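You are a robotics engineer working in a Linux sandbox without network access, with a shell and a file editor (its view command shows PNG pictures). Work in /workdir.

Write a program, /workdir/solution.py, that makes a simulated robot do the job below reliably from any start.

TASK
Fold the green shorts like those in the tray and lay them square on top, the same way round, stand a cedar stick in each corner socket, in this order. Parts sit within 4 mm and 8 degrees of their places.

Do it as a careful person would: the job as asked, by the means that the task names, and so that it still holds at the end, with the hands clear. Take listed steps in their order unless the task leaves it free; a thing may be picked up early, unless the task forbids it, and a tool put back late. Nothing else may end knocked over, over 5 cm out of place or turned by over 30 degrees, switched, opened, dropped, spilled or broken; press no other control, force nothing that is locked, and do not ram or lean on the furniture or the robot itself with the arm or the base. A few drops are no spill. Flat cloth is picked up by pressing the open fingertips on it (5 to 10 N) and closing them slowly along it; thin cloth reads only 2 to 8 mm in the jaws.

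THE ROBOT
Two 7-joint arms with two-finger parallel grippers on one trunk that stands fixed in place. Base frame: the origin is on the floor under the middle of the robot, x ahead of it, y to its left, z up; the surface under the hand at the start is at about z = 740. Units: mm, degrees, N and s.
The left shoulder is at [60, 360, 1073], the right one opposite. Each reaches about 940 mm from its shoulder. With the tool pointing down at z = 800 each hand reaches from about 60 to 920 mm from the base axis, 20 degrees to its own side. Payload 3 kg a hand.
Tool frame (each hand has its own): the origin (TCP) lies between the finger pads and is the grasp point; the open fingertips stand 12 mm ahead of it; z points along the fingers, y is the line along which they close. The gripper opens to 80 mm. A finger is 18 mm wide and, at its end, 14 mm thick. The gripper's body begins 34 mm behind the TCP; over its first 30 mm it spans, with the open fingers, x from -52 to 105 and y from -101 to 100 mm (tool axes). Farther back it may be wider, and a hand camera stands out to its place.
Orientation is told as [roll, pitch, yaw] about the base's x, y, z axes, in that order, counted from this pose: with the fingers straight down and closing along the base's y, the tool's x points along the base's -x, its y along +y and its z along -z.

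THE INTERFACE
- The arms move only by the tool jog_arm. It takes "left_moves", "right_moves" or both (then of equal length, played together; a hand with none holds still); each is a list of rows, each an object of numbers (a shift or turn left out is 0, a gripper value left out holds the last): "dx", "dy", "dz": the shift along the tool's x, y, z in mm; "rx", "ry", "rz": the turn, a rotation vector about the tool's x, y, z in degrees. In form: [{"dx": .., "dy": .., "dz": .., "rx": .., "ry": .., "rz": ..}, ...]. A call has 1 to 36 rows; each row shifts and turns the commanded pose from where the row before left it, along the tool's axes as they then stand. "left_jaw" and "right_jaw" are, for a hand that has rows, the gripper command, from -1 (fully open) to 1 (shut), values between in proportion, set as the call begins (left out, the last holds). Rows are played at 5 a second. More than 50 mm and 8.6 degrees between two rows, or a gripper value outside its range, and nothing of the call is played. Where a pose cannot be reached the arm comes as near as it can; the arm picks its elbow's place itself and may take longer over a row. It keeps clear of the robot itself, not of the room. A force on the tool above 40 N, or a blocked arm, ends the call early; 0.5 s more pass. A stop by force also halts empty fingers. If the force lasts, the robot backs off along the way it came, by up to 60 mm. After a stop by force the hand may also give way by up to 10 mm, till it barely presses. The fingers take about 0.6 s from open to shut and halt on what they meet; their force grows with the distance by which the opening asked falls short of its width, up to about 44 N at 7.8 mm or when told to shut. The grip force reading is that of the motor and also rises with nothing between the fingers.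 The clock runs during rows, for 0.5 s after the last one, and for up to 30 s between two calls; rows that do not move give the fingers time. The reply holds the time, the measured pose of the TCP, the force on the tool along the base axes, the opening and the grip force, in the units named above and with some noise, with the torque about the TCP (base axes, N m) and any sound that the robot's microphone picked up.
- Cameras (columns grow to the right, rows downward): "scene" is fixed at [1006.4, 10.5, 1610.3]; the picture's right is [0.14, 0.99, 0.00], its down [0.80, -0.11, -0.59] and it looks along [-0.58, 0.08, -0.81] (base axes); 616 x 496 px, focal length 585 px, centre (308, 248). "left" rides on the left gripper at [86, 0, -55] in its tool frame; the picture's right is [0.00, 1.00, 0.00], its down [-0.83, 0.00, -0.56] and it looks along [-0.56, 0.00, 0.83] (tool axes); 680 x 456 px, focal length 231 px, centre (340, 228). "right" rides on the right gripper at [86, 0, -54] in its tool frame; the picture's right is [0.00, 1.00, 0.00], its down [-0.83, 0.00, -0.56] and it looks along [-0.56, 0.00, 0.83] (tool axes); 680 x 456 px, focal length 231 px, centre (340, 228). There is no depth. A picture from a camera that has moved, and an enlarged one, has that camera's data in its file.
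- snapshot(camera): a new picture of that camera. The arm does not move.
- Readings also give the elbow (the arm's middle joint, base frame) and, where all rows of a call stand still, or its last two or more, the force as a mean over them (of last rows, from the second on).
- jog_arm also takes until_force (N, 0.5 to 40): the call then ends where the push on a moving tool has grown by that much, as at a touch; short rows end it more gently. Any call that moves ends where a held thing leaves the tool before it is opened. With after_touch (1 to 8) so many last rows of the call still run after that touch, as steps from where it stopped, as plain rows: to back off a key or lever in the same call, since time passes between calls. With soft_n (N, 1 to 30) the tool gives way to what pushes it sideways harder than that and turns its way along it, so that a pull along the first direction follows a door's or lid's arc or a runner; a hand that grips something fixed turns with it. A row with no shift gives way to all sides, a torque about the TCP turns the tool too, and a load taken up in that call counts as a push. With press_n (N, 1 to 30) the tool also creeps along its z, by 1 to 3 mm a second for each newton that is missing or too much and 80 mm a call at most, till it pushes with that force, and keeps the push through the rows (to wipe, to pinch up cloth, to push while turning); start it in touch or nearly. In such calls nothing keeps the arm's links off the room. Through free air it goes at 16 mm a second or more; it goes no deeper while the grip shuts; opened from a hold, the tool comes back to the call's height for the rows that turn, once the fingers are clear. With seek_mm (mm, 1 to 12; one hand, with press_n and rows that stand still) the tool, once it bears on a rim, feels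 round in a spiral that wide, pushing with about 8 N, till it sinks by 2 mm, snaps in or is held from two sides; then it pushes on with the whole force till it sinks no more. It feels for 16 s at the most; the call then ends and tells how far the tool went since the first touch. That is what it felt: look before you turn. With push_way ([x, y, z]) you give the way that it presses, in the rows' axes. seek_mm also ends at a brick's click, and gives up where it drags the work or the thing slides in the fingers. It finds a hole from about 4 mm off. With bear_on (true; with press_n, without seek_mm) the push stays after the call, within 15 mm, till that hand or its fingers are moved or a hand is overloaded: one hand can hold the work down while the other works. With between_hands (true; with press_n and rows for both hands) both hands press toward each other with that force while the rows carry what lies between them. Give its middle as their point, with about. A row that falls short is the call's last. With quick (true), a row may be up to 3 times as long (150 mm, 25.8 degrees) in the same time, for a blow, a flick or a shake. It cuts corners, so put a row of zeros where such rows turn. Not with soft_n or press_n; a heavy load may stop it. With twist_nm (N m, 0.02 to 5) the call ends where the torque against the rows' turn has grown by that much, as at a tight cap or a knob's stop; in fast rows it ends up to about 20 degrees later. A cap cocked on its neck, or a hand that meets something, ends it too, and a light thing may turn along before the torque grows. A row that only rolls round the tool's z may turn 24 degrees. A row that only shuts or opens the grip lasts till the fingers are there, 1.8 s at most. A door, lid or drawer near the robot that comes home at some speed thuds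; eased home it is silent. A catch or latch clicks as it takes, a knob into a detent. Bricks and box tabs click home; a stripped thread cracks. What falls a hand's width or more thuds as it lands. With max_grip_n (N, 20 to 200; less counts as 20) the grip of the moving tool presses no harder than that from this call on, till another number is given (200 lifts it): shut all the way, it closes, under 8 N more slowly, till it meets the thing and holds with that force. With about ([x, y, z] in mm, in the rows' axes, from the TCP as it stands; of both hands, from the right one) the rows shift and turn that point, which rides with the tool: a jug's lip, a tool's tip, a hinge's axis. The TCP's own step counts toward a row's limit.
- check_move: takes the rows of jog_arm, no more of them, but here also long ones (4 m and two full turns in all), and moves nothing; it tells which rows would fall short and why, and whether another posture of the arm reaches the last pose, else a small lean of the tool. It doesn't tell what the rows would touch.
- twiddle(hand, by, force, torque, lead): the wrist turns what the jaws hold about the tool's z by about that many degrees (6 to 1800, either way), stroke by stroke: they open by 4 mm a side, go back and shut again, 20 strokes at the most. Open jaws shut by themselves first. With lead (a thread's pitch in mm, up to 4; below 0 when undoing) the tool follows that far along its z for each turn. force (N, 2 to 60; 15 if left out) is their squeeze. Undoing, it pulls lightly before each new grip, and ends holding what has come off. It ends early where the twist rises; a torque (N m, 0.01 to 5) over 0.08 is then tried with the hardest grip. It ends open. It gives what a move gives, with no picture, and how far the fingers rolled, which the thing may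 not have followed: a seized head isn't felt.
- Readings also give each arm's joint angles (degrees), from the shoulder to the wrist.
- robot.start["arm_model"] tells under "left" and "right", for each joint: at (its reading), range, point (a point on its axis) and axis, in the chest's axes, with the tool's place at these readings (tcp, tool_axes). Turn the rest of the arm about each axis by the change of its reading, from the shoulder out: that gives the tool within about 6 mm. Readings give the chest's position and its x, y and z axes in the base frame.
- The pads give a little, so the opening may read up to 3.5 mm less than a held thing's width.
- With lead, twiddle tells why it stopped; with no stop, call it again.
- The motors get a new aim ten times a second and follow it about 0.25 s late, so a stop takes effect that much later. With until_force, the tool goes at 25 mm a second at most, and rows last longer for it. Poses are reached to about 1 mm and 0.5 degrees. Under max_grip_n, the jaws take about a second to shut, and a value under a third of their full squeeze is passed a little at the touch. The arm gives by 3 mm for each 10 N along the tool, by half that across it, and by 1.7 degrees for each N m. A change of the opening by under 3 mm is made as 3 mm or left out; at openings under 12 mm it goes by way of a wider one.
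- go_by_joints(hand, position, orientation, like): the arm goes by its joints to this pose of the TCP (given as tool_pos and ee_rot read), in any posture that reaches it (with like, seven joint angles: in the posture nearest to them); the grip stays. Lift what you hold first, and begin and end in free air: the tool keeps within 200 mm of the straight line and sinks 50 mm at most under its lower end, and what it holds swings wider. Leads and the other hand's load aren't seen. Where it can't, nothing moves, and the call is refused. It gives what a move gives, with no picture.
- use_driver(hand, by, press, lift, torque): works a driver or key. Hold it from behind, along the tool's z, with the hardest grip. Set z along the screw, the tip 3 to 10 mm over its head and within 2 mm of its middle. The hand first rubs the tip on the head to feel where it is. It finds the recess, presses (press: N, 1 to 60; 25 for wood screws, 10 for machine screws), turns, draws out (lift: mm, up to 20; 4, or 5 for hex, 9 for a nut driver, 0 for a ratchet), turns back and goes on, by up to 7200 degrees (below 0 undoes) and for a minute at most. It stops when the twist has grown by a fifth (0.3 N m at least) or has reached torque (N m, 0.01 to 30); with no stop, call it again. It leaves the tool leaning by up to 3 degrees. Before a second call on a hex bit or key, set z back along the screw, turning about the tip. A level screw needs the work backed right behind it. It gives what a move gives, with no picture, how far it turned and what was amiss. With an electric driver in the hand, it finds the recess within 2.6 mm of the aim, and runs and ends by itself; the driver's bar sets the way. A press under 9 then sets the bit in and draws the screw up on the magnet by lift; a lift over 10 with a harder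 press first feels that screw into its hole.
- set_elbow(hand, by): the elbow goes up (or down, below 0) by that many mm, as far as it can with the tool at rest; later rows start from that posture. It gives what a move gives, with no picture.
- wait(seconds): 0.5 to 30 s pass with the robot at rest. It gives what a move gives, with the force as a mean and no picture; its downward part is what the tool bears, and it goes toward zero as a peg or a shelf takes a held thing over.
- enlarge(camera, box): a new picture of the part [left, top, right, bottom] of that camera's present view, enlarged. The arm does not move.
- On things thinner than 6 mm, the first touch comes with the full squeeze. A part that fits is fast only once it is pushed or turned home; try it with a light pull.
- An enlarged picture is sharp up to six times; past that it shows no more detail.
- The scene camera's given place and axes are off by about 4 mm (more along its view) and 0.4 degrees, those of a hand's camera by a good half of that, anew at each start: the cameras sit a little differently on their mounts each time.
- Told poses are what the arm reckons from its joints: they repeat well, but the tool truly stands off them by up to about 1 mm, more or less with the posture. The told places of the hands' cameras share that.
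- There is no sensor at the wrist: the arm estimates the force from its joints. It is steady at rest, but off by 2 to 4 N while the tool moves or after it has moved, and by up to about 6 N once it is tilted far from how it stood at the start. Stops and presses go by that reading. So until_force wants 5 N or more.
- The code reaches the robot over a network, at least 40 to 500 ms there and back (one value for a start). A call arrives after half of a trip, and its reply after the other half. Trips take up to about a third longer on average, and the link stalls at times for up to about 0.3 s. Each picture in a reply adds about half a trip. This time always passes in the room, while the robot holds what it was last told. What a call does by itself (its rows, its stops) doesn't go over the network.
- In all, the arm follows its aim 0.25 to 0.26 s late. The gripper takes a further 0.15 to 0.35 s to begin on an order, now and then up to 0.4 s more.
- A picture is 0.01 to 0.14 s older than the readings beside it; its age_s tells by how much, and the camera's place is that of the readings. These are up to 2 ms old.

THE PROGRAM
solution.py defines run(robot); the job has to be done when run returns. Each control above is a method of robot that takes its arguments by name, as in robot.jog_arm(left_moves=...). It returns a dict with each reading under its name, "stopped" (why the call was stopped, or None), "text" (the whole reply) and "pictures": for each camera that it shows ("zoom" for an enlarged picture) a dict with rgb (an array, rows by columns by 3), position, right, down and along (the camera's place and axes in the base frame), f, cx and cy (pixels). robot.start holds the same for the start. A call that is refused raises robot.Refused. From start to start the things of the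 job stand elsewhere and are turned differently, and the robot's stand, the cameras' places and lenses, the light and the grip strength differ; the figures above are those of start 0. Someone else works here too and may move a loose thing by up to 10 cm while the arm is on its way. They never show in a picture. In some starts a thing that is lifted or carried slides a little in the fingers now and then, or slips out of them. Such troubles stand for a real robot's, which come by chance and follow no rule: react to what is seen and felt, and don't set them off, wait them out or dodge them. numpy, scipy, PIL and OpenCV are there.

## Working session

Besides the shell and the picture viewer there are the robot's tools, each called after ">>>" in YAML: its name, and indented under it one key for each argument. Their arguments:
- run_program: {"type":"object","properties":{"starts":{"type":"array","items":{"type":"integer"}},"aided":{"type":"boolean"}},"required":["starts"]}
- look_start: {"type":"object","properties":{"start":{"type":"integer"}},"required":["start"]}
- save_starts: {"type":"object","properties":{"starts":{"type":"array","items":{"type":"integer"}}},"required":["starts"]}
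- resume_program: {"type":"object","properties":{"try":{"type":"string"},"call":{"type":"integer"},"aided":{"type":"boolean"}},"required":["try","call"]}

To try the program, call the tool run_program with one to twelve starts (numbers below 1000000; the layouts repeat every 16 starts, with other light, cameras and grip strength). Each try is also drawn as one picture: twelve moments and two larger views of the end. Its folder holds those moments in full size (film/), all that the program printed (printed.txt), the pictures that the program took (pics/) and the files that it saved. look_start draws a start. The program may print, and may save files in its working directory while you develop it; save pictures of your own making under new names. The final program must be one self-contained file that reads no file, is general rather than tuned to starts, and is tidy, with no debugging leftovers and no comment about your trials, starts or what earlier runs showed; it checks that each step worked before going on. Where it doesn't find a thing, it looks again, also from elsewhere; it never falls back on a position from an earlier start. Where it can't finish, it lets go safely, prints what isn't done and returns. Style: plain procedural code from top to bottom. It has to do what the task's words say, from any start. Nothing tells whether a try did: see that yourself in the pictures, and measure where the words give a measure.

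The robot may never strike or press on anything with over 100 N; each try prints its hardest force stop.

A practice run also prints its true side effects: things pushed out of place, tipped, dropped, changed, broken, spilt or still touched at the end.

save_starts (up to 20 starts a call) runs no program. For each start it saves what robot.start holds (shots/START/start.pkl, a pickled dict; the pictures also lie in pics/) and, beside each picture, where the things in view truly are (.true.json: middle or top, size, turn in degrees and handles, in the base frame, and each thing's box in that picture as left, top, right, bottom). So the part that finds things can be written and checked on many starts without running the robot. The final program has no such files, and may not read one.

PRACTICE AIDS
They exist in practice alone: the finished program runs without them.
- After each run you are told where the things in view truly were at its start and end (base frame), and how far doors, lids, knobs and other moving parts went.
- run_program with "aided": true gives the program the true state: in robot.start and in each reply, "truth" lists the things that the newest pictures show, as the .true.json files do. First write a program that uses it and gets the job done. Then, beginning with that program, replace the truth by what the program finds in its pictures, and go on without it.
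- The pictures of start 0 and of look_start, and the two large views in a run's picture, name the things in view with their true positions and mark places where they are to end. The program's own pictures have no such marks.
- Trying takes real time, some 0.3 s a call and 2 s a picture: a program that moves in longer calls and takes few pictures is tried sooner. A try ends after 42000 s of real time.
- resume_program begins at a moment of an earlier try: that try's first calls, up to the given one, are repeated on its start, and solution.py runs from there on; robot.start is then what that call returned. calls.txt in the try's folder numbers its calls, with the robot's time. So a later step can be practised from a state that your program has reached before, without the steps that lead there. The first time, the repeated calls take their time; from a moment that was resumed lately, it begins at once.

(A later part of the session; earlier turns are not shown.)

```bash
cd /workdir; wc -l dev/*.py
```

```text
  115 dev/base.py
    6 dev/build.py
  216 dev/core_motion.py
   57 dev/core_see.py
   14 dev/e1.py
  142 dev/e10.py
  164 dev/e11.py
   19 dev/e2.py
   42 dev/e3.py
   76 dev/e4.py
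   91 dev/e5.py
  121 dev/e6.py
   91 dev/e7.py
   16 dev/e8.py
  108 dev/e9.py
   45 dev/fake.py
    9 dev/ft.py
   47 dev/hook.py
   48 dev/kin.py
   11 dev/lg.py
   12 dev/mont.py
   16 dev/plans.py
    8 dev/qs.py
   28 dev/sheet.py
 1502 total
```

```bash
cd /workdir; cat dev/core_motion.py; cat dev/core_see.py; cat dev/hook.py; cat dev/build.py
```

```text
import numpy as np
import cv2
from scipy import ndimage
from scipy.optimize import least_squares, minimize
from scipy.spatial.transform import Rotation

HANDS = ('left', 'right')
SIDE = {'left': 1.0, 'right': -1.0}
SHOULDER = {'left': np.array([60.0, 360.0, 1073.0]), 'right': np.array([60.0, -360.0, 1073.0])}
TOOL_DOWN = np.diag([-1.0, 1.0, -1.0])
CAMERA_AT = np.array([85.5, 0.0, -54.5])
CAMERA_AXES = np.array([[0.0, 1.0, 0.0], [-0.8269, 0.0, -0.5624], [-0.5624, 0.0, 0.8269]]).T
CAMERA_TILT = 34.2
TABLE = 740.0
FINGERTIP = 12.0
EASY_REACH = (285.0, 695.0)

state = {}


# ---------------------------------------------------------------- motion
# A pose is (x, y, z, yaw, lean_x, lean_y): the tool points down, is turned by
# yaw, and its fingers are then leant toward (lean_x, lean_y), all in degrees.

def unit(degrees):
    return np.array([np.cos(np.radians(degrees)), np.sin(np.radians(degrees))])


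def heading(vector):
    return np.degrees(np.arctan2(vector[1], vector[0]))


def wrap(angle, period=360.0):
    return (angle + period / 2) % period - period / 2


def pose(xy, z, yaw, lean=(0.0, 0.0)):
    return np.array([xy[0], xy[1], z, yaw, lean[0], lean[1]], float)


def raised(p, dz):
    return p + [0, 0, dz, 0, 0, 0]


def tool_axes(p):
    lean = Rotation.from_rotvec([p[5], -p[4], 0.0], degrees=True)
    return (lean * Rotation.from_euler('z', p[3], degrees=True)).as_matrix() @ TOOL_DOWN


def pose_of(hand):
    reply = state['reply']
    turn = Rotation.from_euler('xyz', reply[hand + '_ee_rot'], degrees=True)
    fingers = turn.apply([0.0, 0.0, -1.0])
    lean = np.degrees(np.arccos(np.clip(-fingers[2], -1, 1))) * unit(heading(fingers))
    upright = Rotation.from_rotvec([-lean[1], lean[0], 0.0], degrees=True) * turn
    yaw = heading(upright.apply([1.0, 0.0, 0.0]))
    last = state['yaw'][hand]
    return np.array([*reply[hand + '_tool_pos'], last + wrap(yaw - last), *lean])


def opening(hand):
    return state['reply'][hand + '_grip_width']


def jaw(width):
    return float(np.clip(1 - width / 40.0, -1, 1))


def jog(**arguments):
    state['reply'] = state['robot'].jog_arm(**arguments)
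    return state['reply']


def step_between(a, b):
    axes = tool_axes(a)
    return axes.T @ (b[:3] - a[:3]), Rotation.from_matrix(axes.T @ tool_axes(b)).as_rotvec(degrees=True)


def move(ways, step=48.0, ease=2, rest=0, **options):
    """Takes each hand in `ways` through its poses, leg by leg together. True unless a stop ended it."""
    ways = {hand: np.array([pose_of(hand), *poses]) for hand, poses in ways.items()}
    cost = 1e-6
    for way in ways.values():
        legs = np.diff(way, axis=0)
        turn = np.hypot(legs[:, 3], np.linalg.norm(legs[:, 4:], axis=1))
        cost = np.maximum(cost, np.maximum(np.linalg.norm(legs[:, :3], axis=1) / step, turn / 8.0))
    marks = np.r_[0.0, np.cumsum(cost)]
    count = int(np.ceil(marks[-1]))
    while True:
        speed = np.convolve(np.ones(count), np.ones(ease))
        along = np.r_[0.0, np.cumsum(speed) / speed.sum(), np.ones(rest)] * marks[-1]
        paths = {hand: np.column_stack([np.interp(along, marks, column) for column in way.T]) for hand, way in ways.items()}
        steps = {hand: [step_between(a, b) for a, b in zip(path, path[1:])] for hand, path in paths.items()}
        if all(np.linalg.norm(turn) < 8.5 for rows in steps.values() for _, turn in rows):
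            break
        count += 1
    for first in range(0, len(along) - 1, 36):
        moves = {hand + '_moves': [dict(zip(('dx', 'dy', 'dz', 'rx', 'ry', 'rz'), map(float, [*shift, *turn])))
                                   for shift, turn in rows[first:first + 36]] for hand, rows in steps.items()}
        reply = jog(**moves, **options)
        for hand, path in paths.items():
            state['yaw'][hand] = path[min(first + 36, len(path) - 1), 3]
        if reply['stopped']:
            return False
    return True


def spin(hand, yaw, rest=1):
    """Turns an upright tool about the vertical to this yaw."""
    turn = yaw - pose_of(hand)[3]
    speed = np.convolve(np.ones(int(abs(turn) // 23) + 1), np.ones(3))
    rows = [{'rz': float(-turn * share)} for share in speed / speed.sum()]
    jog(**{hand + '_moves': rows + [{'dz': 0.0}] * rest})
    state['yaw'][hand] = yaw


def grip(widths, rows=1, **options):
    for hand, width in widths.items():
        options[hand + '_moves'] = [{'dz': 0.0}] * rows
        options[hand + '_jaw'] = jaw(width)
    return jog(**options)


def stretch(hand, p):
    """How far the wrist is from the shoulder in this pose."""
    fingers = tool_axes(p)[:, 2]
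    out = p[:3] - 207 * fingers - SHOULDER[hand]
    return np.hypot(out @ fingers, np.linalg.norm(np.cross(out, fingers)) - 88)


def reaching(hand, p, most=45.0, way=None):
    """The pose, leant along `way` (else the line from the shoulder) as little as brings it within easy reach."""
    way = unit(heading(p[:2] - SHOULDER[hand][:2])) if way is None else way
    angles = sorted(np.arange(-most, most + 1, 2.0), key=abs)
    leant = [p + [0, 0, 0, 0, *(angle * way)] for angle in angles]
    return min(leant, key=lambda q: max(stretch(hand, q) - EASY_REACH[1], EASY_REACH[0] - stretch(hand, q), 0.0))


def arrived(hand, p):
    shift, turn = step_between(pose_of(hand), p)
    return np.linalg.norm(shift) < 12 and np.linalg.norm(turn) < 6


def travel(ways, **options):
    """Takes empty hands through free air. An arm caught in a poor posture goes the rest by its joints."""
    move(ways, ease=3, **options)
    for hand, poses in ways.items():
        goal, joints = poses[-1], state['reply'][hand + '_joint angles']
        if arrived(hand, goal) and max(abs(joints[0]), abs(joints[2])) < 105:
            continue
        bearing = heading(goal[:2] - SHOULDER[hand][:2])
        like = [-SIDE[hand] * bearing, 15.0, 0.0, 120.0, 0.0, 50.0, SIDE[hand] * (goal[3] - bearing)]
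        orientation = Rotation.from_matrix(tool_axes(goal) @ TOOL_DOWN).as_euler('xyz', degrees=True)
        try:
            state['reply'] = state['robot'].go_by_joints(hand=hand, position=goal[:3].tolist(), orientation=orientation.tolist(),
                                                         like=[float(angle) for angle in like])
            state['yaw'][hand] = goal[3]
        except state['robot'].Refused:
            return False
    return all(arrived(hand, poses[-1]) for hand, poses in ways.items())


def camera_pose(point, yaw, lean):
    """The tool pose that puts the hand's camera at this point."""
    p = pose(point, point[2], yaw, lean)
    p[:3] -= tool_axes(p) @ CAMERA_AT
    return p


def viewpoint(hand, xy, z, height):
    """A pose from which the hand's camera looks down at the place, as steeply as the arm's reach allows."""
    yaw = heading(np.asarray(xy) - SHOULDER[hand][:2])
    for slant in range(0, 62, 2):
        p = camera_pose([*(xy - height * np.tan(np.radians(slant)) * unit(yaw)), z + height], yaw, (slant - 22) * unit(yaw))
        if stretch(hand, p) < EASY_REACH[1]:
            break
    return p


# ---------------------------------------------------------------- pictures

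def project(picture, points):
    offset = np.asarray(points, float) - picture['position']
    depth = offset @ picture['along']
    return np.stack([picture['cx'] + picture['f'] * (offset @ picture['right']) / depth,
                     picture['cy'] + picture['f'] * (offset @ picture['down']) / depth], axis=-1)


def rays(picture, pixels):
    pixels = np.asarray(pixels, float)
    return (picture['along'] + (pixels[..., :1] - picture['cx']) / picture['f'] * picture['right']
            + (pixels[..., 1:] - picture['cy']) / picture['f'] * picture['down'])


def on_level(picture, pixels, z):
    ray = rays(picture, pixels)
    return picture['position'] + ray * (z - picture['position'][2]) / ray[..., 2:]


def snapshot(hand):
    return state['robot'].snapshot(camera=hand)['pictures'][hand]


def close_up(hand, point, radius):
    """An enlarged picture that shows `radius` mm above and below the point."""
    p = pose_of(hand)
    axes = tool_axes(p)
    x, y, depth = (axes @ CAMERA_AXES).T @ (np.asarray(point, float) - p[:3] - axes @ CAMERA_AT)
    wide = state['robot'].start['pictures'][hand]
    height, width = wide['rgb'].shape[:2]
    half = np.clip(wide['f'] * radius / depth, height / 12, height / 2 - 1)
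    column = np.clip(wide['cx'] + wide['f'] * x / depth, half, width - half)
    row = np.clip(wide['cy'] + wide['f'] * y / depth, half, height - half)
    box = [int(column - half), int(row - half), int(column + half), int(row + half)]
    return state['robot'].enlarge(camera=hand, box=box)['pictures']['zoom']

def overhead(picture, z, centre, radius, cell=2.0):
    """The picture redrawn as a map of level z: its colours, where it has any, and each cell's x and y."""
    span = np.arange(-radius, radius + cell / 2, cell)
    places = np.stack(np.meshgrid(centre[0] + span, centre[1] + span, indexing='ij'), axis=-1)
    points = np.dstack([places, np.full(places.shape[:2], z)])
    pixels = project(picture, points).astype(np.float32)
    height, width = picture['rgb'].shape[:2]
    seen = ((points - picture['position']) @ picture['along'] > 1) & (pixels > 1).all(-1) & (pixels < [width - 2, height - 2]).all(-1)
    colours = cv2.remap(cv2.GaussianBlur(picture['rgb'], (0, 0), 1.0), pixels - 0.5, None, cv2.INTER_LINEAR)
    return colours * seen[..., None], seen, places


def tints(colours):
    """How far green stands above red, and above blue, as logarithms."""
    level = np.log(colours.astype(np.float32) + 4)
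    return level[..., 1] - level[..., 0], level[..., 1] - level[..., 2]


def green(colours):
    over_red, over_blue = tints(colours)
    return (over_red > 0.06) & (over_blue > 0.16)


def largest(mask):
    labels, count = ndimage.label(ndimage.binary_opening(mask, np.ones((3, 3))))
    if count == 0:
        return labels > 0
    return ndimage.binary_fill_holes(labels == 1 + np.argmax(np.bincount(labels.ravel())[1:]))


def cloth_in(picture, centre, radius=600.0, z=TABLE + 8):
    """The places that the green shorts cover."""
    colours, seen, places = overhead(picture, z, centre, radius)
    return places[largest(green(colours) & seen)]


def tip_of(points, way):
    """The outline's farthest tip along `way`, and the direction from it into the cloth."""
    along = points @ way
    tip = points[along > along.max() - 4].mean(axis=0)
    tip = tip + way * (along.max() - tip @ way)
    inward = points[np.linalg.norm(points - tip, axis=1) < 55].mean(axis=0) - tip
    return tip, inward / np.linalg.norm(inward)


def band_between(picture, left, right, z=TABLE + 8):
    """Whether the waistband's seam runs along the cloth's near edge between these two corners."""
    width = np.linalg.norm(left - right)
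    across = (left - right) / width
    places = right + np.arange(10, width - 10, 2.0)[:, None, None] * across + np.arange(-50.0, 130.0)[:, None] * [across[1], -across[0]]
    pixels = project(picture, np.dstack([places, np.full(places.shape[:2], z)])).astype(np.float32)
    colours = cv2.remap(picture['rgb'], pixels - 0.5, None, cv2.INTER_CUBIC)
    edge = ndimage.median_filter(np.argmax(green(cv2.GaussianBlur(colours, (0, 0), 1.5)), axis=1), 9)
    inward = np.minimum(edge[:, None] + np.arange(70), colours.shape[1] - 1)
    light = ndimage.gaussian_filter(np.take_along_axis(np.log(colours.mean(axis=-1) + 4), inward, 1), (4, 1))
    groove = np.minimum(light[:, 24:41], light[:, 34:51]) - light[:, 29:46]
    return np.percentile(groove.max(axis=1), 35) > 0.045

# ======== dev hook ========
import pickle, json as _json
class Spy:
    def __init__(s, robot):
        s.r = robot; s.start = robot.start; s.Refused = robot.Refused; s.n = 0; s.log = open('log.txt', 'w'); s.truth = robot.start.get('truth'); s.t = 0; s.tag = ''
    def note(s, *a):
        s.log.write('# ' + ' '.join(str(np.round(x, 1).tolist()) if isinstance(x, (np.ndarray, float, np.floating)) else str(x) for x in a) + '\n'); s.log.flush()
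    def __getattr__(s, name):
        def call(**kw):
            try: r = getattr(s.r, name)(**kw)
            except s.Refused as e:
                s.note('REFUSED', name, str(e)[:200]); raise
            s.n += 1
            s.t = r.get('clock', s.t)
            opts = {k: (round(v, 2) if isinstance(v, float) else v) for k, v in kw.items() if not k.endswith('_moves') and not isinstance(v, list)}
            line = f'{s.n} t={s.t} {name} {opts}'
            for h in HANDS:
                if h + '_moves' in kw or kw.get('hand') == h:
                    if h + '_tool_pos' in r:
                        line += f" | {h[0].upper()}[{len(kw.get(h + '_moves', []))}] {r[h + '_tool_pos']} {r[h + '_ee_rot']} F{r[h + '_contact_force']} w{r[h + '_grip_width']} q{[int(q) for q in r[h + '_joint angles']]}"
            if r.get('stopped'): line += ' STOP ' + r['stopped'][:80]
            for l in r['text'].split('\n'):
                if 'short' in l or 'sound' in l or 'heard' in l or 'left the' in l or 'slid' in l: line += ' !! ' + l[:150]
            if r.get('pictures'):
                s.truth = r.get('truth')
                for c, p in r['pictures'].items():
                    q = dict(p); q['rgb'] = cv2.imencode('.png', p['rgb'])[1]; q['truth'] = s.truth; q['tag'] = s.tag; q['hands'] = {h: pose_of(h) for h in HANDS}
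                    pickle.dump(q, open(f'p{s.n:03d}.pkl', 'wb'))
                line += ' tag=' + s.tag
                for t in s.truth or []:
                    if 'own_corners' in t: line += f" TRUE H{[[int(v) for v in c] for c in t['own_corners'][:2]]} W{[[int(v) for v in c] for c in t['own_corners'][2:]]} N{[int(v) for v in t['neck']]} top{t['top_z']} open{t['lies_open']}"
            s.log.write(line + '\n'); s.log.flush()
            return r
        return call
def begin(robot):
    spy = Spy(robot)
    state.update(robot=spy, reply=robot.start, yaw={'left': -70.0, 'right': 70.0})
    return spy
def true(name):
    return [t for t in state['robot'].truth if t['name'] == name]
def log(*a):
    state['robot'].note(*a)
def tag(t):
    state['robot'].tag = t
def G():
    return true('green shorts')[0]
# usage: build.py expfile start start ... : lane index by start
import sys,pickle
lanes={pickle.load(open(f'/workdir/shots/{k}/start.pkl','rb'))['left_tool_pos'][0]:i for i,k in enumerate(sys.argv[2:])}
assert len(lanes)==len(sys.argv[2:])
src=''.join(open('/workdir/dev/'+f).read()+'\n' for f in ('core_motion.py','core_see.py','hook.py'))+f'LANES={lanes}\n'+open(sys.argv[1]).read()
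open('/workdir/solution.py','w').write(src)
```

```bash
cd /workdir; cat dev/e11.py
```

```text
class Failed(Exception): pass
def both(*pairs, **kw):
    return move({h: [p[h] for p in pairs] for h in pairs[0]}, **kw)
def need(ok, what):
    if not ok: raise Failed(what)
def holding(*hands):
    return all(1 < opening(h) < 25 for h in hands)
def pinch(ps, width, name):
    need(travel({h: [raised(p, 90)] for h, p in ps.items()}, **{h + '_jaw': jaw(width) for h in ps}), name + ' approach')
    need(move({h: [p] for h, p in ps.items()}, ease=3), name + ' down')
    grip({h: width for h in ps}, rows=4, press_n=7)
    grip({h: 0 for h in ps}, rows=5, press_n=7, max_grip_n=100)
    tag(name); [snapshot(h) for h in ps]
    move({h: [raised(pose_of(h), 30)] for h in ps}, step=25)
    need(holding(*ps), name + ' missed')
def clear(hand):
    p = pose_of(hand); return reaching(hand, raised(p, max(0, 880 - p[2])), 30)
def view(hand, xy, name, height=420, others={}):
    travel({hand: [clear(hand), viewpoint(hand, np.array(xy), TABLE, height)], **others})
    tag(name); return snapshot(hand)
def top(hand, xy, name, height=420, others={}):
    P = cloth_in(view(hand, xy, name, height, others), xy); need(len(P) > 300, name + ' unseen'); return P
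def easy_yaw(hand, xy, yaw):
    middle = heading(xy - SHOULDER[hand][:2]) - SIDE[hand] * 5
    return middle + wrap(yaw - middle, 180)
def at_tip(hand, points, way, depth=22):
    tip, inward = tip_of(points, way)
    return reaching(hand, pose(tip + depth * inward, 757, easy_yaw(hand, tip, heading(inward))), 24)
def along(start, way, marks, yaw):
    return [reaching('left', pose(start + way * a, TABLE + h, yaw), 50) for a, h in marks]
def pair(x, y, half, z, yaw, most=80, lean=0):
    return {h: reaching(h, pose((x, y + SIDE[h] * half), z, yaw[h], (lean, 0)), most) for h in HANDS}
def span():
    return np.linalg.norm(pose_of('left')[:3] - pose_of('right')[:3])
def tighten(most, force):
    more = (most - span()) / 2
    move({h: [pose_of(h) + [0, SIDE[h] * more, 0, 0, 0, 0]] for h in HANDS}, step=5, ease=1, until_force=force)
    need(holding(*HANDS), 'lost in stretch'); log('span', span()); return span()
def run(robot):
    spy = begin(robot)
    try: work(robot, LANES[robot.start['left_tool_pos'][0]])
    except Failed as e: print('FAILED', e); tag('failed'); snapshot('scene')
def work(robot, lane):
    T0 = np.array(true('storage tray')[0]['centre'][:2]); B = np.array(true('folded blue shorts')[0]['centre'][:2]); xe = T0[0] - 320
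    T = np.array([650, -235.0]); B = B + T - T0
    sticks = {tuple(t['centre']): t for t in true('cedar stick')}.values(); spots = [(max(xe + 60, 420) + 70 * i, min(T0[1], T[1]) - 222) for i in (3, 2, 1, 0)]
    xy = np.array(G()['centre'][:2])
    travel({'left': [pose((470, 540), 1020, 0)]})
    for t in sorted(sticks, key=lambda t: t['centre'][1]):
        c = np.array(t['centre'])
        if (c[1] - T[1] > 120 and c[0] > 330) or T[0] < T0[0]:
            p = pose(c, 787, wrap(t['yaw'], 90)); move({'right': [raised(p, 70), p]}, right_jaw=jaw(55)); grip({'right': 0})
            q = pose(spots.pop(0), 787.5, 0); h = 7 if T[0] < T0[0] else 75
            move({'right': [raised(p, h), *[pose((xe + 60, y), 787 + h, 0) for y in (c[1], q[1]) if h < 20], raised(q, h), q]}, ease=3); grip({'right': 48}); move({'right': [raised(pose_of('right'), 70)]})
    ps = {h: pose(T0 + [-197.5, 20 + 95 * SIDE[h]], 774, -90 * SIDE[h]) for h in HANDS}
    move({h: [raised(p, 80), p] for h, p in ps.items()}, left_jaw=jaw(36), right_jaw=jaw(36)); grip({'left': 0, 'right': 0})
    move({h: [p + [*(T - T0), 0, 0, 0, 0]] for h, p in ps.items()}, step=20, ease=3); grip({'left': 36, 'right': 36})
    move({h: [raised(pose_of(h), 120)] for h in HANDS})
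    rest = pose((480, -300), 1000, 60); park = lambda: {'right': [clear('right'), rest]}
    S = np.array([max(xe + 125, 490), 75]); yc = 285; x0 = max(xe + 60, 440); x1 = min(x0 + 390, 825); out = {'left': -90, 'right': 90}
    def two_corners(xy, turn):
        P = top('left', xy, 'heap', 480, park()); xy = P.mean(axis=0)
        tail = P[np.argmax(np.linalg.norm(P - xy, axis=1))]; at = xy + [0.55, 0.4][lane % 2] * (tail - xy)
        p = reaching('left', pose(at, 772, easy_yaw('left', at, heading(tail - xy))), 20)
        need(travel({'left': [raised(p, 100)]}, left_jaw=jaw(60)), 'heap approach'); move({'left': [p]}); grip({'left': 0}); move({'left': [raised(p, 40)]})
        if not holding('left'): pinch({'left': raised(p, -13)}, 60, 'heap2')
        way = unit(78); path = along(S, way, [(0, 650), (50, 560), (540, 120), (620, 80)], 0)
        need(move({'left': [reaching('left', pose(xy, 1180, 0)), path[0]]}, ease=4, rest=2) and move({'left': path[1:]}, step=40, ease=3), 'lay1'); grip({'left': 60})
        P = top('left', S + way * 280, 'lay1', 450)
        p = at_tip('left', P, -way, 22); pinch({'left': p}, 60, 'h1')
        way = unit(65); path = along(S, way, [(0, 705), (35, 645), (130, 615), (380, 435)], [-20, -110][(lane // 2 + turn) % 2])
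        need(move({'left': [reaching('left', pose(p[:2] + way * 100, 1050, p[3])), reaching('left', pose(p[:2] + way * 100, 1400, path[0][3]), 50), path[0]]}, ease=5, rest=2) and move({'left': path[1:]}, step=40, ease=3), 'lay2')
        P = top('right', S + way * 100, 'lay2', 330)
        pinch({'right': at_tip('right', P, -way, 20)}, 56, 'h2')
    def lay_by_hems():
        half = min(span(), 530) / 2 - 5
        hems = lambda x, z: pair(x, yc, half, z, out)
        need(both({h: raised(pose_of(h), 150 if pose_of(h)[2] < 900 else 20) for h in HANDS}, hems(x0 + 40, 1290), ease=4, rest=1), 'lift')
        half = min(tighten(700, 7) * 0.87, 545) / 2
        need(both(hems(x0 - 15, 1235), ease=3, rest=3), 'lower')
        need(both(hems(x0 + 25, 1160), hems(x0 + 110, 1120), hems(x1, 1200 - (x1 - x0)), step=35, ease=3), 'layH')
        grip({'left': 70, 'right': 70})
    def spread(xy, turn):
        two_corners(xy, turn)
        for again in range(3):
            lay_by_hems()
            picture = view('left', (x0 + 130, yc), 'flatH', 520, park()); P = cloth_in(picture, (x0 + 130, yc)); need(len(P) * 4 > 85000, 'bunched')
            a, b = tip_of(P, unit(152))[0], tip_of(P, unit(208))[0]; log('waist', np.linalg.norm(a - b), len(P) * 4)
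            if 230 < np.linalg.norm(a - b) < 410 and band_between(picture, a, b): return P
            need(again < 2, 'no waist')
            apex = tip_of(P, unit(180))[0]; near = 'right' if apex[1] < yc + 30 else 'left'; print('regrip', near)
            pinch({h: at_tip(h, P, unit(180) if h == near else unit(75 * SIDE[h]), 20) for h in HANDS}, 56, 'regrip')
    for turn in range(2):
        try: P = spread(xy, turn); break
        except Failed as e:
            print('retry', e); xy = np.array([x0 + 130, yc])
            hs = [h for h in HANDS if holding(h)]
            if len(hs) == 2: grip({'right': 60}); hs = ['left']
            if 'right' not in hs: travel(park())
            else: travel({'left': [clear('left'), pose((520, 600), 1000, 0)]})
            for h in hs: move({h: [reaching(h, pose((x0 + 130, 200), z, pose_of(h)[3])) for z in (1250, 860)]}, ease=3); grip({h: 60})
    else: raise Failed('spread')
    ps = {h: at_tip(h, P, unit(180 - 28 * SIDE[h]), 19) for h in HANDS}
    for h in HANDS: ps[h][3] = -45 * SIDE[h]
    pinch(ps, 54, 'waist'); half = span() / 2 - 4
    xb = 420; diag = {'left': -45, 'right': 45}
    waist = lambda x, z, y=yc, most=80, lean=15: pair(x, y, half, z, diag, most, lean)
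    need(both(waist(x0 + 170, 1100, yc - 40), waist(xb + 330, 1270, yc - 70), ease=4), 'hangW')
    if half < 155: half = tighten(370, 7) / 2 - 7
    need(both(waist(xb + 445, 1225, yc - 80), ease=4, rest=3), 'hangW')
    need(both(waist(xb + 415, 1150, yc - 70), waist(xb + 340, 1105, yc - 50), waist(xb + 60, 830, yc, 10, 10), waist(xb, 764, yc, 0, 4), step=35, ease=3), 'layW')
    held = {h: pose_of(h)[:2] for h in HANDS}
    grip({'left': 60, 'right': 60})
    P = top('left', (xb + 220, yc), 'flatW', 540, park()); log('area', len(P) * 4); need(len(P) * 4 > 165000, 'not flat')
    ps = {}; keep = lane % 4 != 3; yaws = {'left': 88, 'right': 90}
    for h in HANDS:
        ring = P[(np.abs(np.linalg.norm(P - held[h], axis=1) - 265) < 2) & (P[:, 0] > held[h][0])]
        edge = ring[np.argmax(SIDE[h] * ring[:, 1])]
        ps[h] = reaching(h, pose(edge - [0, 15 * SIDE[h]], 757, yaws[h]), 16)
    pinch(ps, 40, 'seams')
    xf = B[0] - 133; yp = B[1] + 157; half = span() / 2 - 3
    def seams(x, z, most=60, y=yp, drop=30):
        q = pair(x, y, half, z, yaws, most, 10); q['left'][2] -= drop; return q
    need(both({h: raised(p, 170) for h, p in ps.items()}, seams(ps['left'][0], 1070, y=yc - 40, drop=0), seams(xf + 200, 1130, drop=0), ease=4, rest=1), 'hangS')
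    half = tighten(570, 7) / 2 - 3; far = [375, 340][lane // 4 % 2]
    need(both(seams(xf + far, 1095), ease=3, rest=3), 'outS')
    need(both(seams(xf + far - 40, 1055), seams(xf + far - 120, 1020), seams(xf + 150, 935, 10), seams(xf + 55, 848, 0), seams(xf, 799, 0), step=30, ease=3), 'layS')
    hold = pose_of('left') + [0, -7, 0, 0, 0, 0]; hold[4:] = 0, -42
    move({'left': [hold]}); grip({'right': 40}); SR = pose_of('right')[:2]
    if not keep: grip({'left': 40}); travel({'left': [clear('left'), pose((xf - 40, yp + 480), 960, 60)]})
    picture = view('right', (xf + 130, yp + 20), 'crossed', 480)
    low, high = cloth_in(picture, (xf + 130, yp)), cloth_in(picture, (xf + 130, yp), z=785)
    HL, HR = tip_of(low, unit(55))[0], tip_of(high, unit(-60))[0]; log('corners', HL - B, HR - B)
    need(np.linalg.norm(HL - hold[:2] - [180, 50]) < 70, 'hem astray')
    move({'right': [pose((xf + 180, yp + 60), 960, 190)]})
    pinch({'right': reaching('right', pose(HL + 17 * unit(225), 757, 200), 26)}, 42, 'hem')
    sl = hold[:2]; hr = HR + 15 * unit(135); C = (sl + SR) / 2
    need(move({'right': [pose(sl + 172 * unit(-36), 795, 144, (6, 8))]}, step=30, ease=3), 'lead')
    if not keep: pinch({'left': pose(sl + [8, 0], 757, 88, (0, -20))}, 44, 'fold')
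    up, out_x, early = [(1, 1, 0), (0.75, 1, 0), (1, 1, 1)][lane % 3]
    def flip(s, d, dz, yaw):
        s = np.array(s, float); s[0] *= out_x; s[2] *= up; a = C + s[:2]; yaw = yaw if early else 88
        return {'left': pose(a, 790 + s[2], yaw, 10 * unit(d) + [0, -25]), 'right': pose(a + 165 * unit(d), 790 + s[2] + dz, d + 180, -8 * unit(d) + [0, 5])}
    last = flip((75, -175, 70), -45, 0, -30); last['right'][:3] = [*hr, 806]; d = last['left'][:3] - last['right'][:3]; last['left'][:3] = last['right'][:3] + d * 168 / np.linalg.norm(d)
    for q in (last, ): q['left'][3] = min(q['left'][3], 50)
    ways = [flip((25, 205, 60), -42, 10, 80), flip((75, 125, 150), -50, 0, 50), flip((100, 20, 185), -55, -15, 20), flip((95, -90, 160), -54, -40, -10), last]
    for q in ways: q['left'][3] = min(q['left'][3], heading(q['left'][:2] - SHOULDER['left'][:2]) + 105)
    need(both(*ways, step=30, ease=3), 'flip')
    move({'right': [raised(last['right'], -9)]}); grip({'right': 36})
    move({'right': [raised(pose_of('right'), 90), pose((640, -580), 1000, 120)]})
    tag('half'); snapshot('right')
    over = [0, 8][lane // 2 % 2]
    need(move({'left': [pose(SR + [55, 45], 860, -45, (10, -15)), pose(SR + [25, -over], 825, -85, (12, -12)), pose(SR + [0, -over], 803, -90, (12, -12))]}, step=20, ease=3), 'close')
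    grip({'left': 36})
    travel({'left': [raised(pose_of('left'), 100), pose((480, 300), 1020, 0)]})
    view('right', B, 'end', 460); close_up('right', [*B, 790], 230)
    def report():
        H = np.array(G()['own_corners']); print('rel', (H - [*B, 778]).astype(int).tolist(), (np.array(G()['neck']) - [*B, 778]).astype(int).tolist(), G()['top_z'])
    report()
    z = [803, 797, 809][lane // 4]
    for x, y in [(-105, -150), (-40, -140), (30, -110), (105, -70)]:
        a, b = pose(B + [x, y + 130], z, 90), pose(B + [x, y], z, 90)
        move({'right': [raised(a, 60), a, b, raised(b, 60)]}, step=30, right_jaw=jaw(20))
    view('right', B, 'smooth', 460); close_up('right', [*B, 790], 230); report()
```

```bash
cd /workdir; ls runs | tail -30; ls runs/013_start0; cat tmp/f9.py; cat dev/fake.py; cat dev/sheet.py dev/plans.py dev/lg.py dev/ft.py
```

```text
010_start4
010_start6
010_start7
010_start8
010_start9
011_start4
012_start0
012_start10
012_start11
012_start12
012_start15
012_start2
012_start25
012_start26
012_start31
012_start4
012_start6
012_start9
013_start0
013_start10
013_start11
013_start12
013_start15
013_start2
013_start3
013_start4
013_start6
013_start7
013_start8
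013_start9
calls.txt
film
film.png
log.txt
p028.pkl
p035.pkl
p041.pkl
p045.pkl
p050.pkl
p054.pkl
p057.pkl
p060.pkl
p064.pkl
p068.pkl
p069.pkl
p075.pkl
p079.pkl
p080.pkl
p085.pkl
p090.pkl
p095.pkl
p101.pkl
p107.pkl
p108.pkl
p113.pkl
p114.pkl
p115.pkl
pics
printed.txt
solution.py
import sys,os; sys.path.insert(0,'/workdir/dev'); os.makedirs('/workdir/tmp/fk',exist_ok=True); os.chdir('/workdir/tmp/fk')
from fake import Fake
import cv2
src=open('/workdir/solution.py').read()
for k in map(int,sys.argv[1:]):
    ns={}; exec(src,ns); np=ns['np']; r=Fake(k); print('start',k)
    g=[t for t in r.start['truth'] if t['name']=='green shorts'][0]
    def poly(pts):
        m=np.zeros((1000,1000),np.uint8); cv2.fillPoly(m,[(np.array(pts)/2+[0,400]).astype(np.int32)],1); j,i=np.nonzero(m); return np.c_[i*2.,j*2.-800]
    def cloth_in(pic,c,**k):
        t=ns['state']['robot'].tag; c=np.array(c,float); u=ns['unit']
        if t=='heap': return poly([c+[190,0],c+[0,100],c-[100,0],c-[0,100]])
        if t in('lay1','lay2'): return poly([c-u(70)*(60 if t=='lay2' else 150),c+u(20)*150,c+u(120)*150])
        if t=='flatH': return poly([c+[-90,185],c+[-100,-185],c+[250,-280],c+[250,280]])
        if t=='flatW': return poly([c+[-235,185],c+[-235,-185],c+[220,-300],c+[220,300]])
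        if t=='crossed': return poly([c+q for q in ([-135,242],[45,275],[50,190],[140,158],[140,-205],[50,-233],[45,-323],[-135,-287])])
        return poly([c+[100,0],c+[0,100],c-[100,0],c-[0,100]])
    ns['cloth_in']=cloth_in; ns['G']=lambda:g; cnt=[0]
    def band(*a):
        cnt[0]+=1; return cnt[0]>1
    ns['band_between']=band
    ot=ns['tighten']; ns['tighten']=lambda m,f:ot({700:640,570:524,370:335}[m],f)
    old=ns['tag']; ns['tag']=lambda t:(old(t),print(' .',t,end=''))
    ns['run'](r); print(r.r['clock'])
# kinematic stand-in: checks rows, reach and joint limits offline (no physics)
import sys,pickle,json,numpy as np,os
sys.path.insert(0,'/workdir/dev'); import kin
from scipy.spatial.transform import Rotation as Rot
class Refused(Exception): pass
class Fake:
    Refused=Refused
    def __init__(s,k):
        s.start=pickle.load(open(f'/workdir/shots/{k}/start.pkl','rb')); th={}
        for c in ('scene','left','right'):
            for t in json.load(open(f'/workdir/shots/{k}/pics/000_{c}.true.json'))['things']: th[(t['name'],tuple(t['centre']))]=t
        s.start['truth']=list(th.values()); s.r=dict(s.start); s.r['pictures']={}
        s.q={h:np.array(s.start[h+'_joint angles']) for h in ('left','right')}
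    def jog_arm(s,**kw):
        n=0; Q={h:[] for h in ('left','right')}
        for h in ('left','right'):
            if h+'_moves' not in kw: continue
            p=np.array(s.r[h+'_tool_pos'],float); R=Rot.from_euler('xyz',s.r[h+'_ee_rot'],degrees=True).as_matrix()@np.diag([-1.,1,-1]); worst=(0,0); n=len(kw[h+'_moves']); assert 1<=n<=36
            for row in kw[h+'_moves']:
                d=np.array([row.get(k,0) for k in('dx','dy','dz')]); w=np.array([row.get(k,0) for k in('rx','ry','rz')],float)
                assert np.linalg.norm(d)<=50 and (np.linalg.norm(w)<=8.6 or (abs(w[2])<=24 and not w[:2].any() and not d.any())),row
                p=p+R@d; R=R@Rot.from_rotvec(w,degrees=True).as_matrix()
                s.q[h],e,a=kin.ik(h,p,R,s.q[h],iters=40); worst=max(worst,(round(e),round(a))); Q[h].append(s.q[h])
            if worst[0]>2 or worst[1]>1: print('   SHORT',h,worst,p.round(),s.q[h].round())
            s.r[h+'_tool_pos']=p.round(1).tolist(); s.r[h+'_ee_rot']=Rot.from_matrix(R@np.diag([-1.,1,-1])).as_euler('xyz',degrees=True).round(2).tolist(); s.r[h+'_joint angles']=s.q[h].tolist()
            if h+'_jaw' in kw: s.r[h+'_grip_width']=max(3,(1-kw[h+'_jaw'])*40)
        g=min((gap(*[Q[h][i] if Q[h] else s.q[h] for h in Q]),i) for i in range(n))
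        if g[0]<25: print('   CLOSE',g,n,s.r['left_tool_pos'],s.r['right_tool_pos'])
        s.r['clock']=round(s.r['clock']+n*.2+.8,1); return dict(s.r)
    def go_by_joints(s,hand,position,orientation,like):
        print('   BYJOINTS',hand,np.round(position),s.q[hand].round())
        s.q[hand],e,a=kin.ik(hand,np.array(position),Rot.from_euler('xyz',orientation,degrees=True).as_matrix()@np.diag([-1.,1,-1]),like)
        s.r[hand+'_tool_pos']=position; s.r[hand+'_ee_rot']=orientation; s.r[hand+'_joint angles']=s.q[hand].tolist(); return dict(s.r)
    def snapshot(s,camera):
        s.r['clock']=round(s.r['clock']+.4,1); return dict(s.r,pictures={camera:s.start['pictures'][camera]})
    def enlarge(s,camera,box):
        s.r['clock']=round(s.r['clock']+.4,1); return dict(s.r,pictures={'zoom':s.start['pictures'][camera]})

def balls(h,q):
    x,R,P,A=kin.fk(h,q,True); out=[]
    for a,b,r in ((P[1],P[3],65),(P[3],P[5],58),(P[5],P[6],52),(x-R[:,2]*250,x-R[:,2]*110,48),(x-R[:,2]*66-R[:,1]*72,x-R[:,2]*66+R[:,1]*72,33),(x-R[:,2]*70,x-R[:,2]*70+R[:,0]*85,25),(x,x-R[:,2]*40,18)):
        out+=[[*(a+(b-a)*t),r] for t in np.linspace(0,1,9)]
    return np.array(out)
def gap(ql,qr):
    a,b=balls('left',ql),balls('right',qr); return round((np.linalg.norm(a[:,None,:3]-b[None,:,:3],axis=2)-a[:,None,3]-b[None,:,3]).min())
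# usage: sheet.py out cols width tag[,tag] rundirs...   (tags may carry :index)
import sys,glob,pickle,cv2,numpy as np
def load(f):
    q=pickle.load(open(f,'rb')); q['rgb']=cv2.imdecode(q['rgb'],1); return q
def pics(d,tag):
    out=[]
    for f in sorted(glob.glob(d+'/p[0-9]*.pkl')):
        q=pickle.load(open(f,'rb'))
        if q['tag']==tag or tag=='*':
            q['rgb']=cv2.imdecode(q['rgb'],1); q['name']=d.split('start')[-1].strip('/')+' '+f[-7:-4]+' '+q['tag']; out.append(q)
    return out
def sheet(out,cols,w,items,gamma=0.8):
    ims=[]; h=int(w*items[0][0].shape[0]/items[0][0].shape[1])
    for im,name in items:
        s=min(w/im.shape[1],h/im.shape[0]); im=cv2.resize(im,None,fx=s,fy=s,interpolation=cv2.INTER_AREA if s<1 else cv2.INTER_CUBIC)
        c=np.zeros((h,w,3),np.uint8); im=im[:h,:w]; c[:im.shape[0],:im.shape[1]]=(255*(im[...,::-1]/255.)**gamma).astype(np.uint8)
        cv2.putText(c,name,(3,13),0,0.45,(0,0,0),3); cv2.putText(c,name,(3,13),0,0.45,(0,255,255),1); ims.append(c)
    while len(ims)%cols: ims.append(np.zeros_like(ims[0]))
    cv2.imwrite(out,np.vstack([np.hstack(ims[i:i+cols]) for i in range(0,len(ims),cols)]))
if __name__=='__main__':
    items=[]
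    for d in sys.argv[5:]:
        for t in sys.argv[4].split(','):
            ps=pics(d,t.split(':')[0])
            if ':' in t:
                i=int(t.split(':')[1]); ps=[ps[i]] if -len(ps)<=i<len(ps) else [dict(rgb=np.zeros((456,680,3),np.uint8),name='-')]
            items+=[(p['rgb'],p['name']) for p in ps]
    sheet(sys.argv[1],int(sys.argv[2]),int(sys.argv[3]),items)
# usage: plans.py out cols px radius tag[:i],.. rundirs : overhead views round the cloth, true corners marked (H red, W blue, N yellow)
import sys; sys.path.insert(0,'/workdir/dev'); from sheet import *
exec(open('/workdir/dev/core_motion.py').read()+open('/workdir/dev/core_see.py').read())
R=float(sys.argv[4]); px=int(sys.argv[3]); items=[]
for d in sys.argv[6:]:
    for t in sys.argv[5].split(','):
        ps=pics(d,t.split(':')[0]); i=int((t+':0').split(':')[1])
        if len(ps)<=i: items.append((np.zeros((px,px,3),np.uint8),'-')); continue
        p=ps[i]; z=785 if t.startswith('end') else 748; P=cloth_in(p,(600,100),700,z); c=(P.min(0)+P.max(0))/2 if len(P) else np.array([600,200.]); cell=2*R/px
        im=np.ascontiguousarray(overhead(p,z,c,R,cell)[0][:px,:px])
        for g in p['truth'] or []:
            if 'own_corners' in g:
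                for q,col in zip(g['own_corners']+[g['neck']],[(255,0,0)]*2+[(0,80,255)]*2+[(255,255,0)]):
                    cv2.circle(im,(int((q[1]-c[1]+R)/cell),int((q[0]-c[0]+R)/cell)),3,col,-1)
        items.append((im,p['name']))
sheet(sys.argv[1],int(sys.argv[2]),px,items)
# usage: lg.py tags rundirs : for each tag, the last jog before it (openings) and the truth
import sys,re
tags=sys.argv[1].split(',')
for d in sys.argv[2:]:
    last={}; seen=set(); print(d.split('start')[-1])
    for l in open(d+'/log.txt'):
        for m in re.finditer(r'\| ([LR])\[\d+\] \[([^\]]*)\] \[[^\]]*\] F\[([^\]]*)\] w([\d.]+)',l):
            last[m[1]]=f"{m[1]}{[round(float(v)) for v in m[2].split(',')]} Fz{m[3].split(',')[2].strip()} w{m[4]}".replace(', ',',')
        m=re.search(r'tag=(\w+)(.*)',l)
        if m and m[1] in tags and m[1] not in seen and 'TRUE' in l:
            seen.add(m[1]); print('  ',m[1],last.get('L'),last.get('R'),m[2].replace(', ',',').replace('TRUE ','').split(' top')[0])
# usage: ft.py rundir first last : compact poses/forces per call
import sys,re
for l in open(sys.argv[1]+'/log.txt'):
    m=re.match(r'(\d+) t=',l)
    if m and int(sys.argv[2])<=int(m[1])<=int(sys.argv[3]) and 'jog' in l:
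        s=m[1]
        for q in re.finditer(r'\| ([LR])\[(\d+)\] \[([^\]]*)\] \[[^\]]*\] F\[([^\]]*)\] w([\d.]+)',l):
            f=lambda t:','.join(str(round(float(v))) for v in t.split(',')); s+=f" {q[1]}{q[2]} {f(q[3])} F{f(q[4])} w{q[5]}"
        print(s,'STOP' if 'STOP' in l else '')
```

View /workdir/start0/pics/000_scene.png

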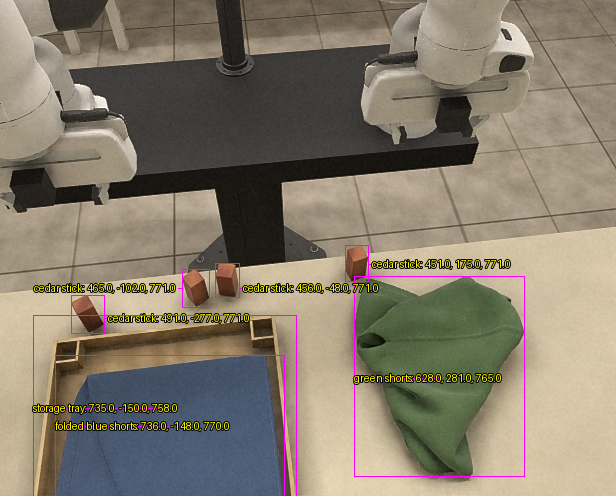

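```bash
cd /workdir; python dev/sheet.py tmp/a.png 3 520 '*' runs/013_start0 ; python - <<'E'
import cv2
im=cv2.imread('/workdir/tmp/a.png'); print(im.shape); h=im.shape[0]//8
cv2.imwrite('/workdir/tmp/a.png', im[4*h:])
E
```

```text
(2784, 1560, 3)
```

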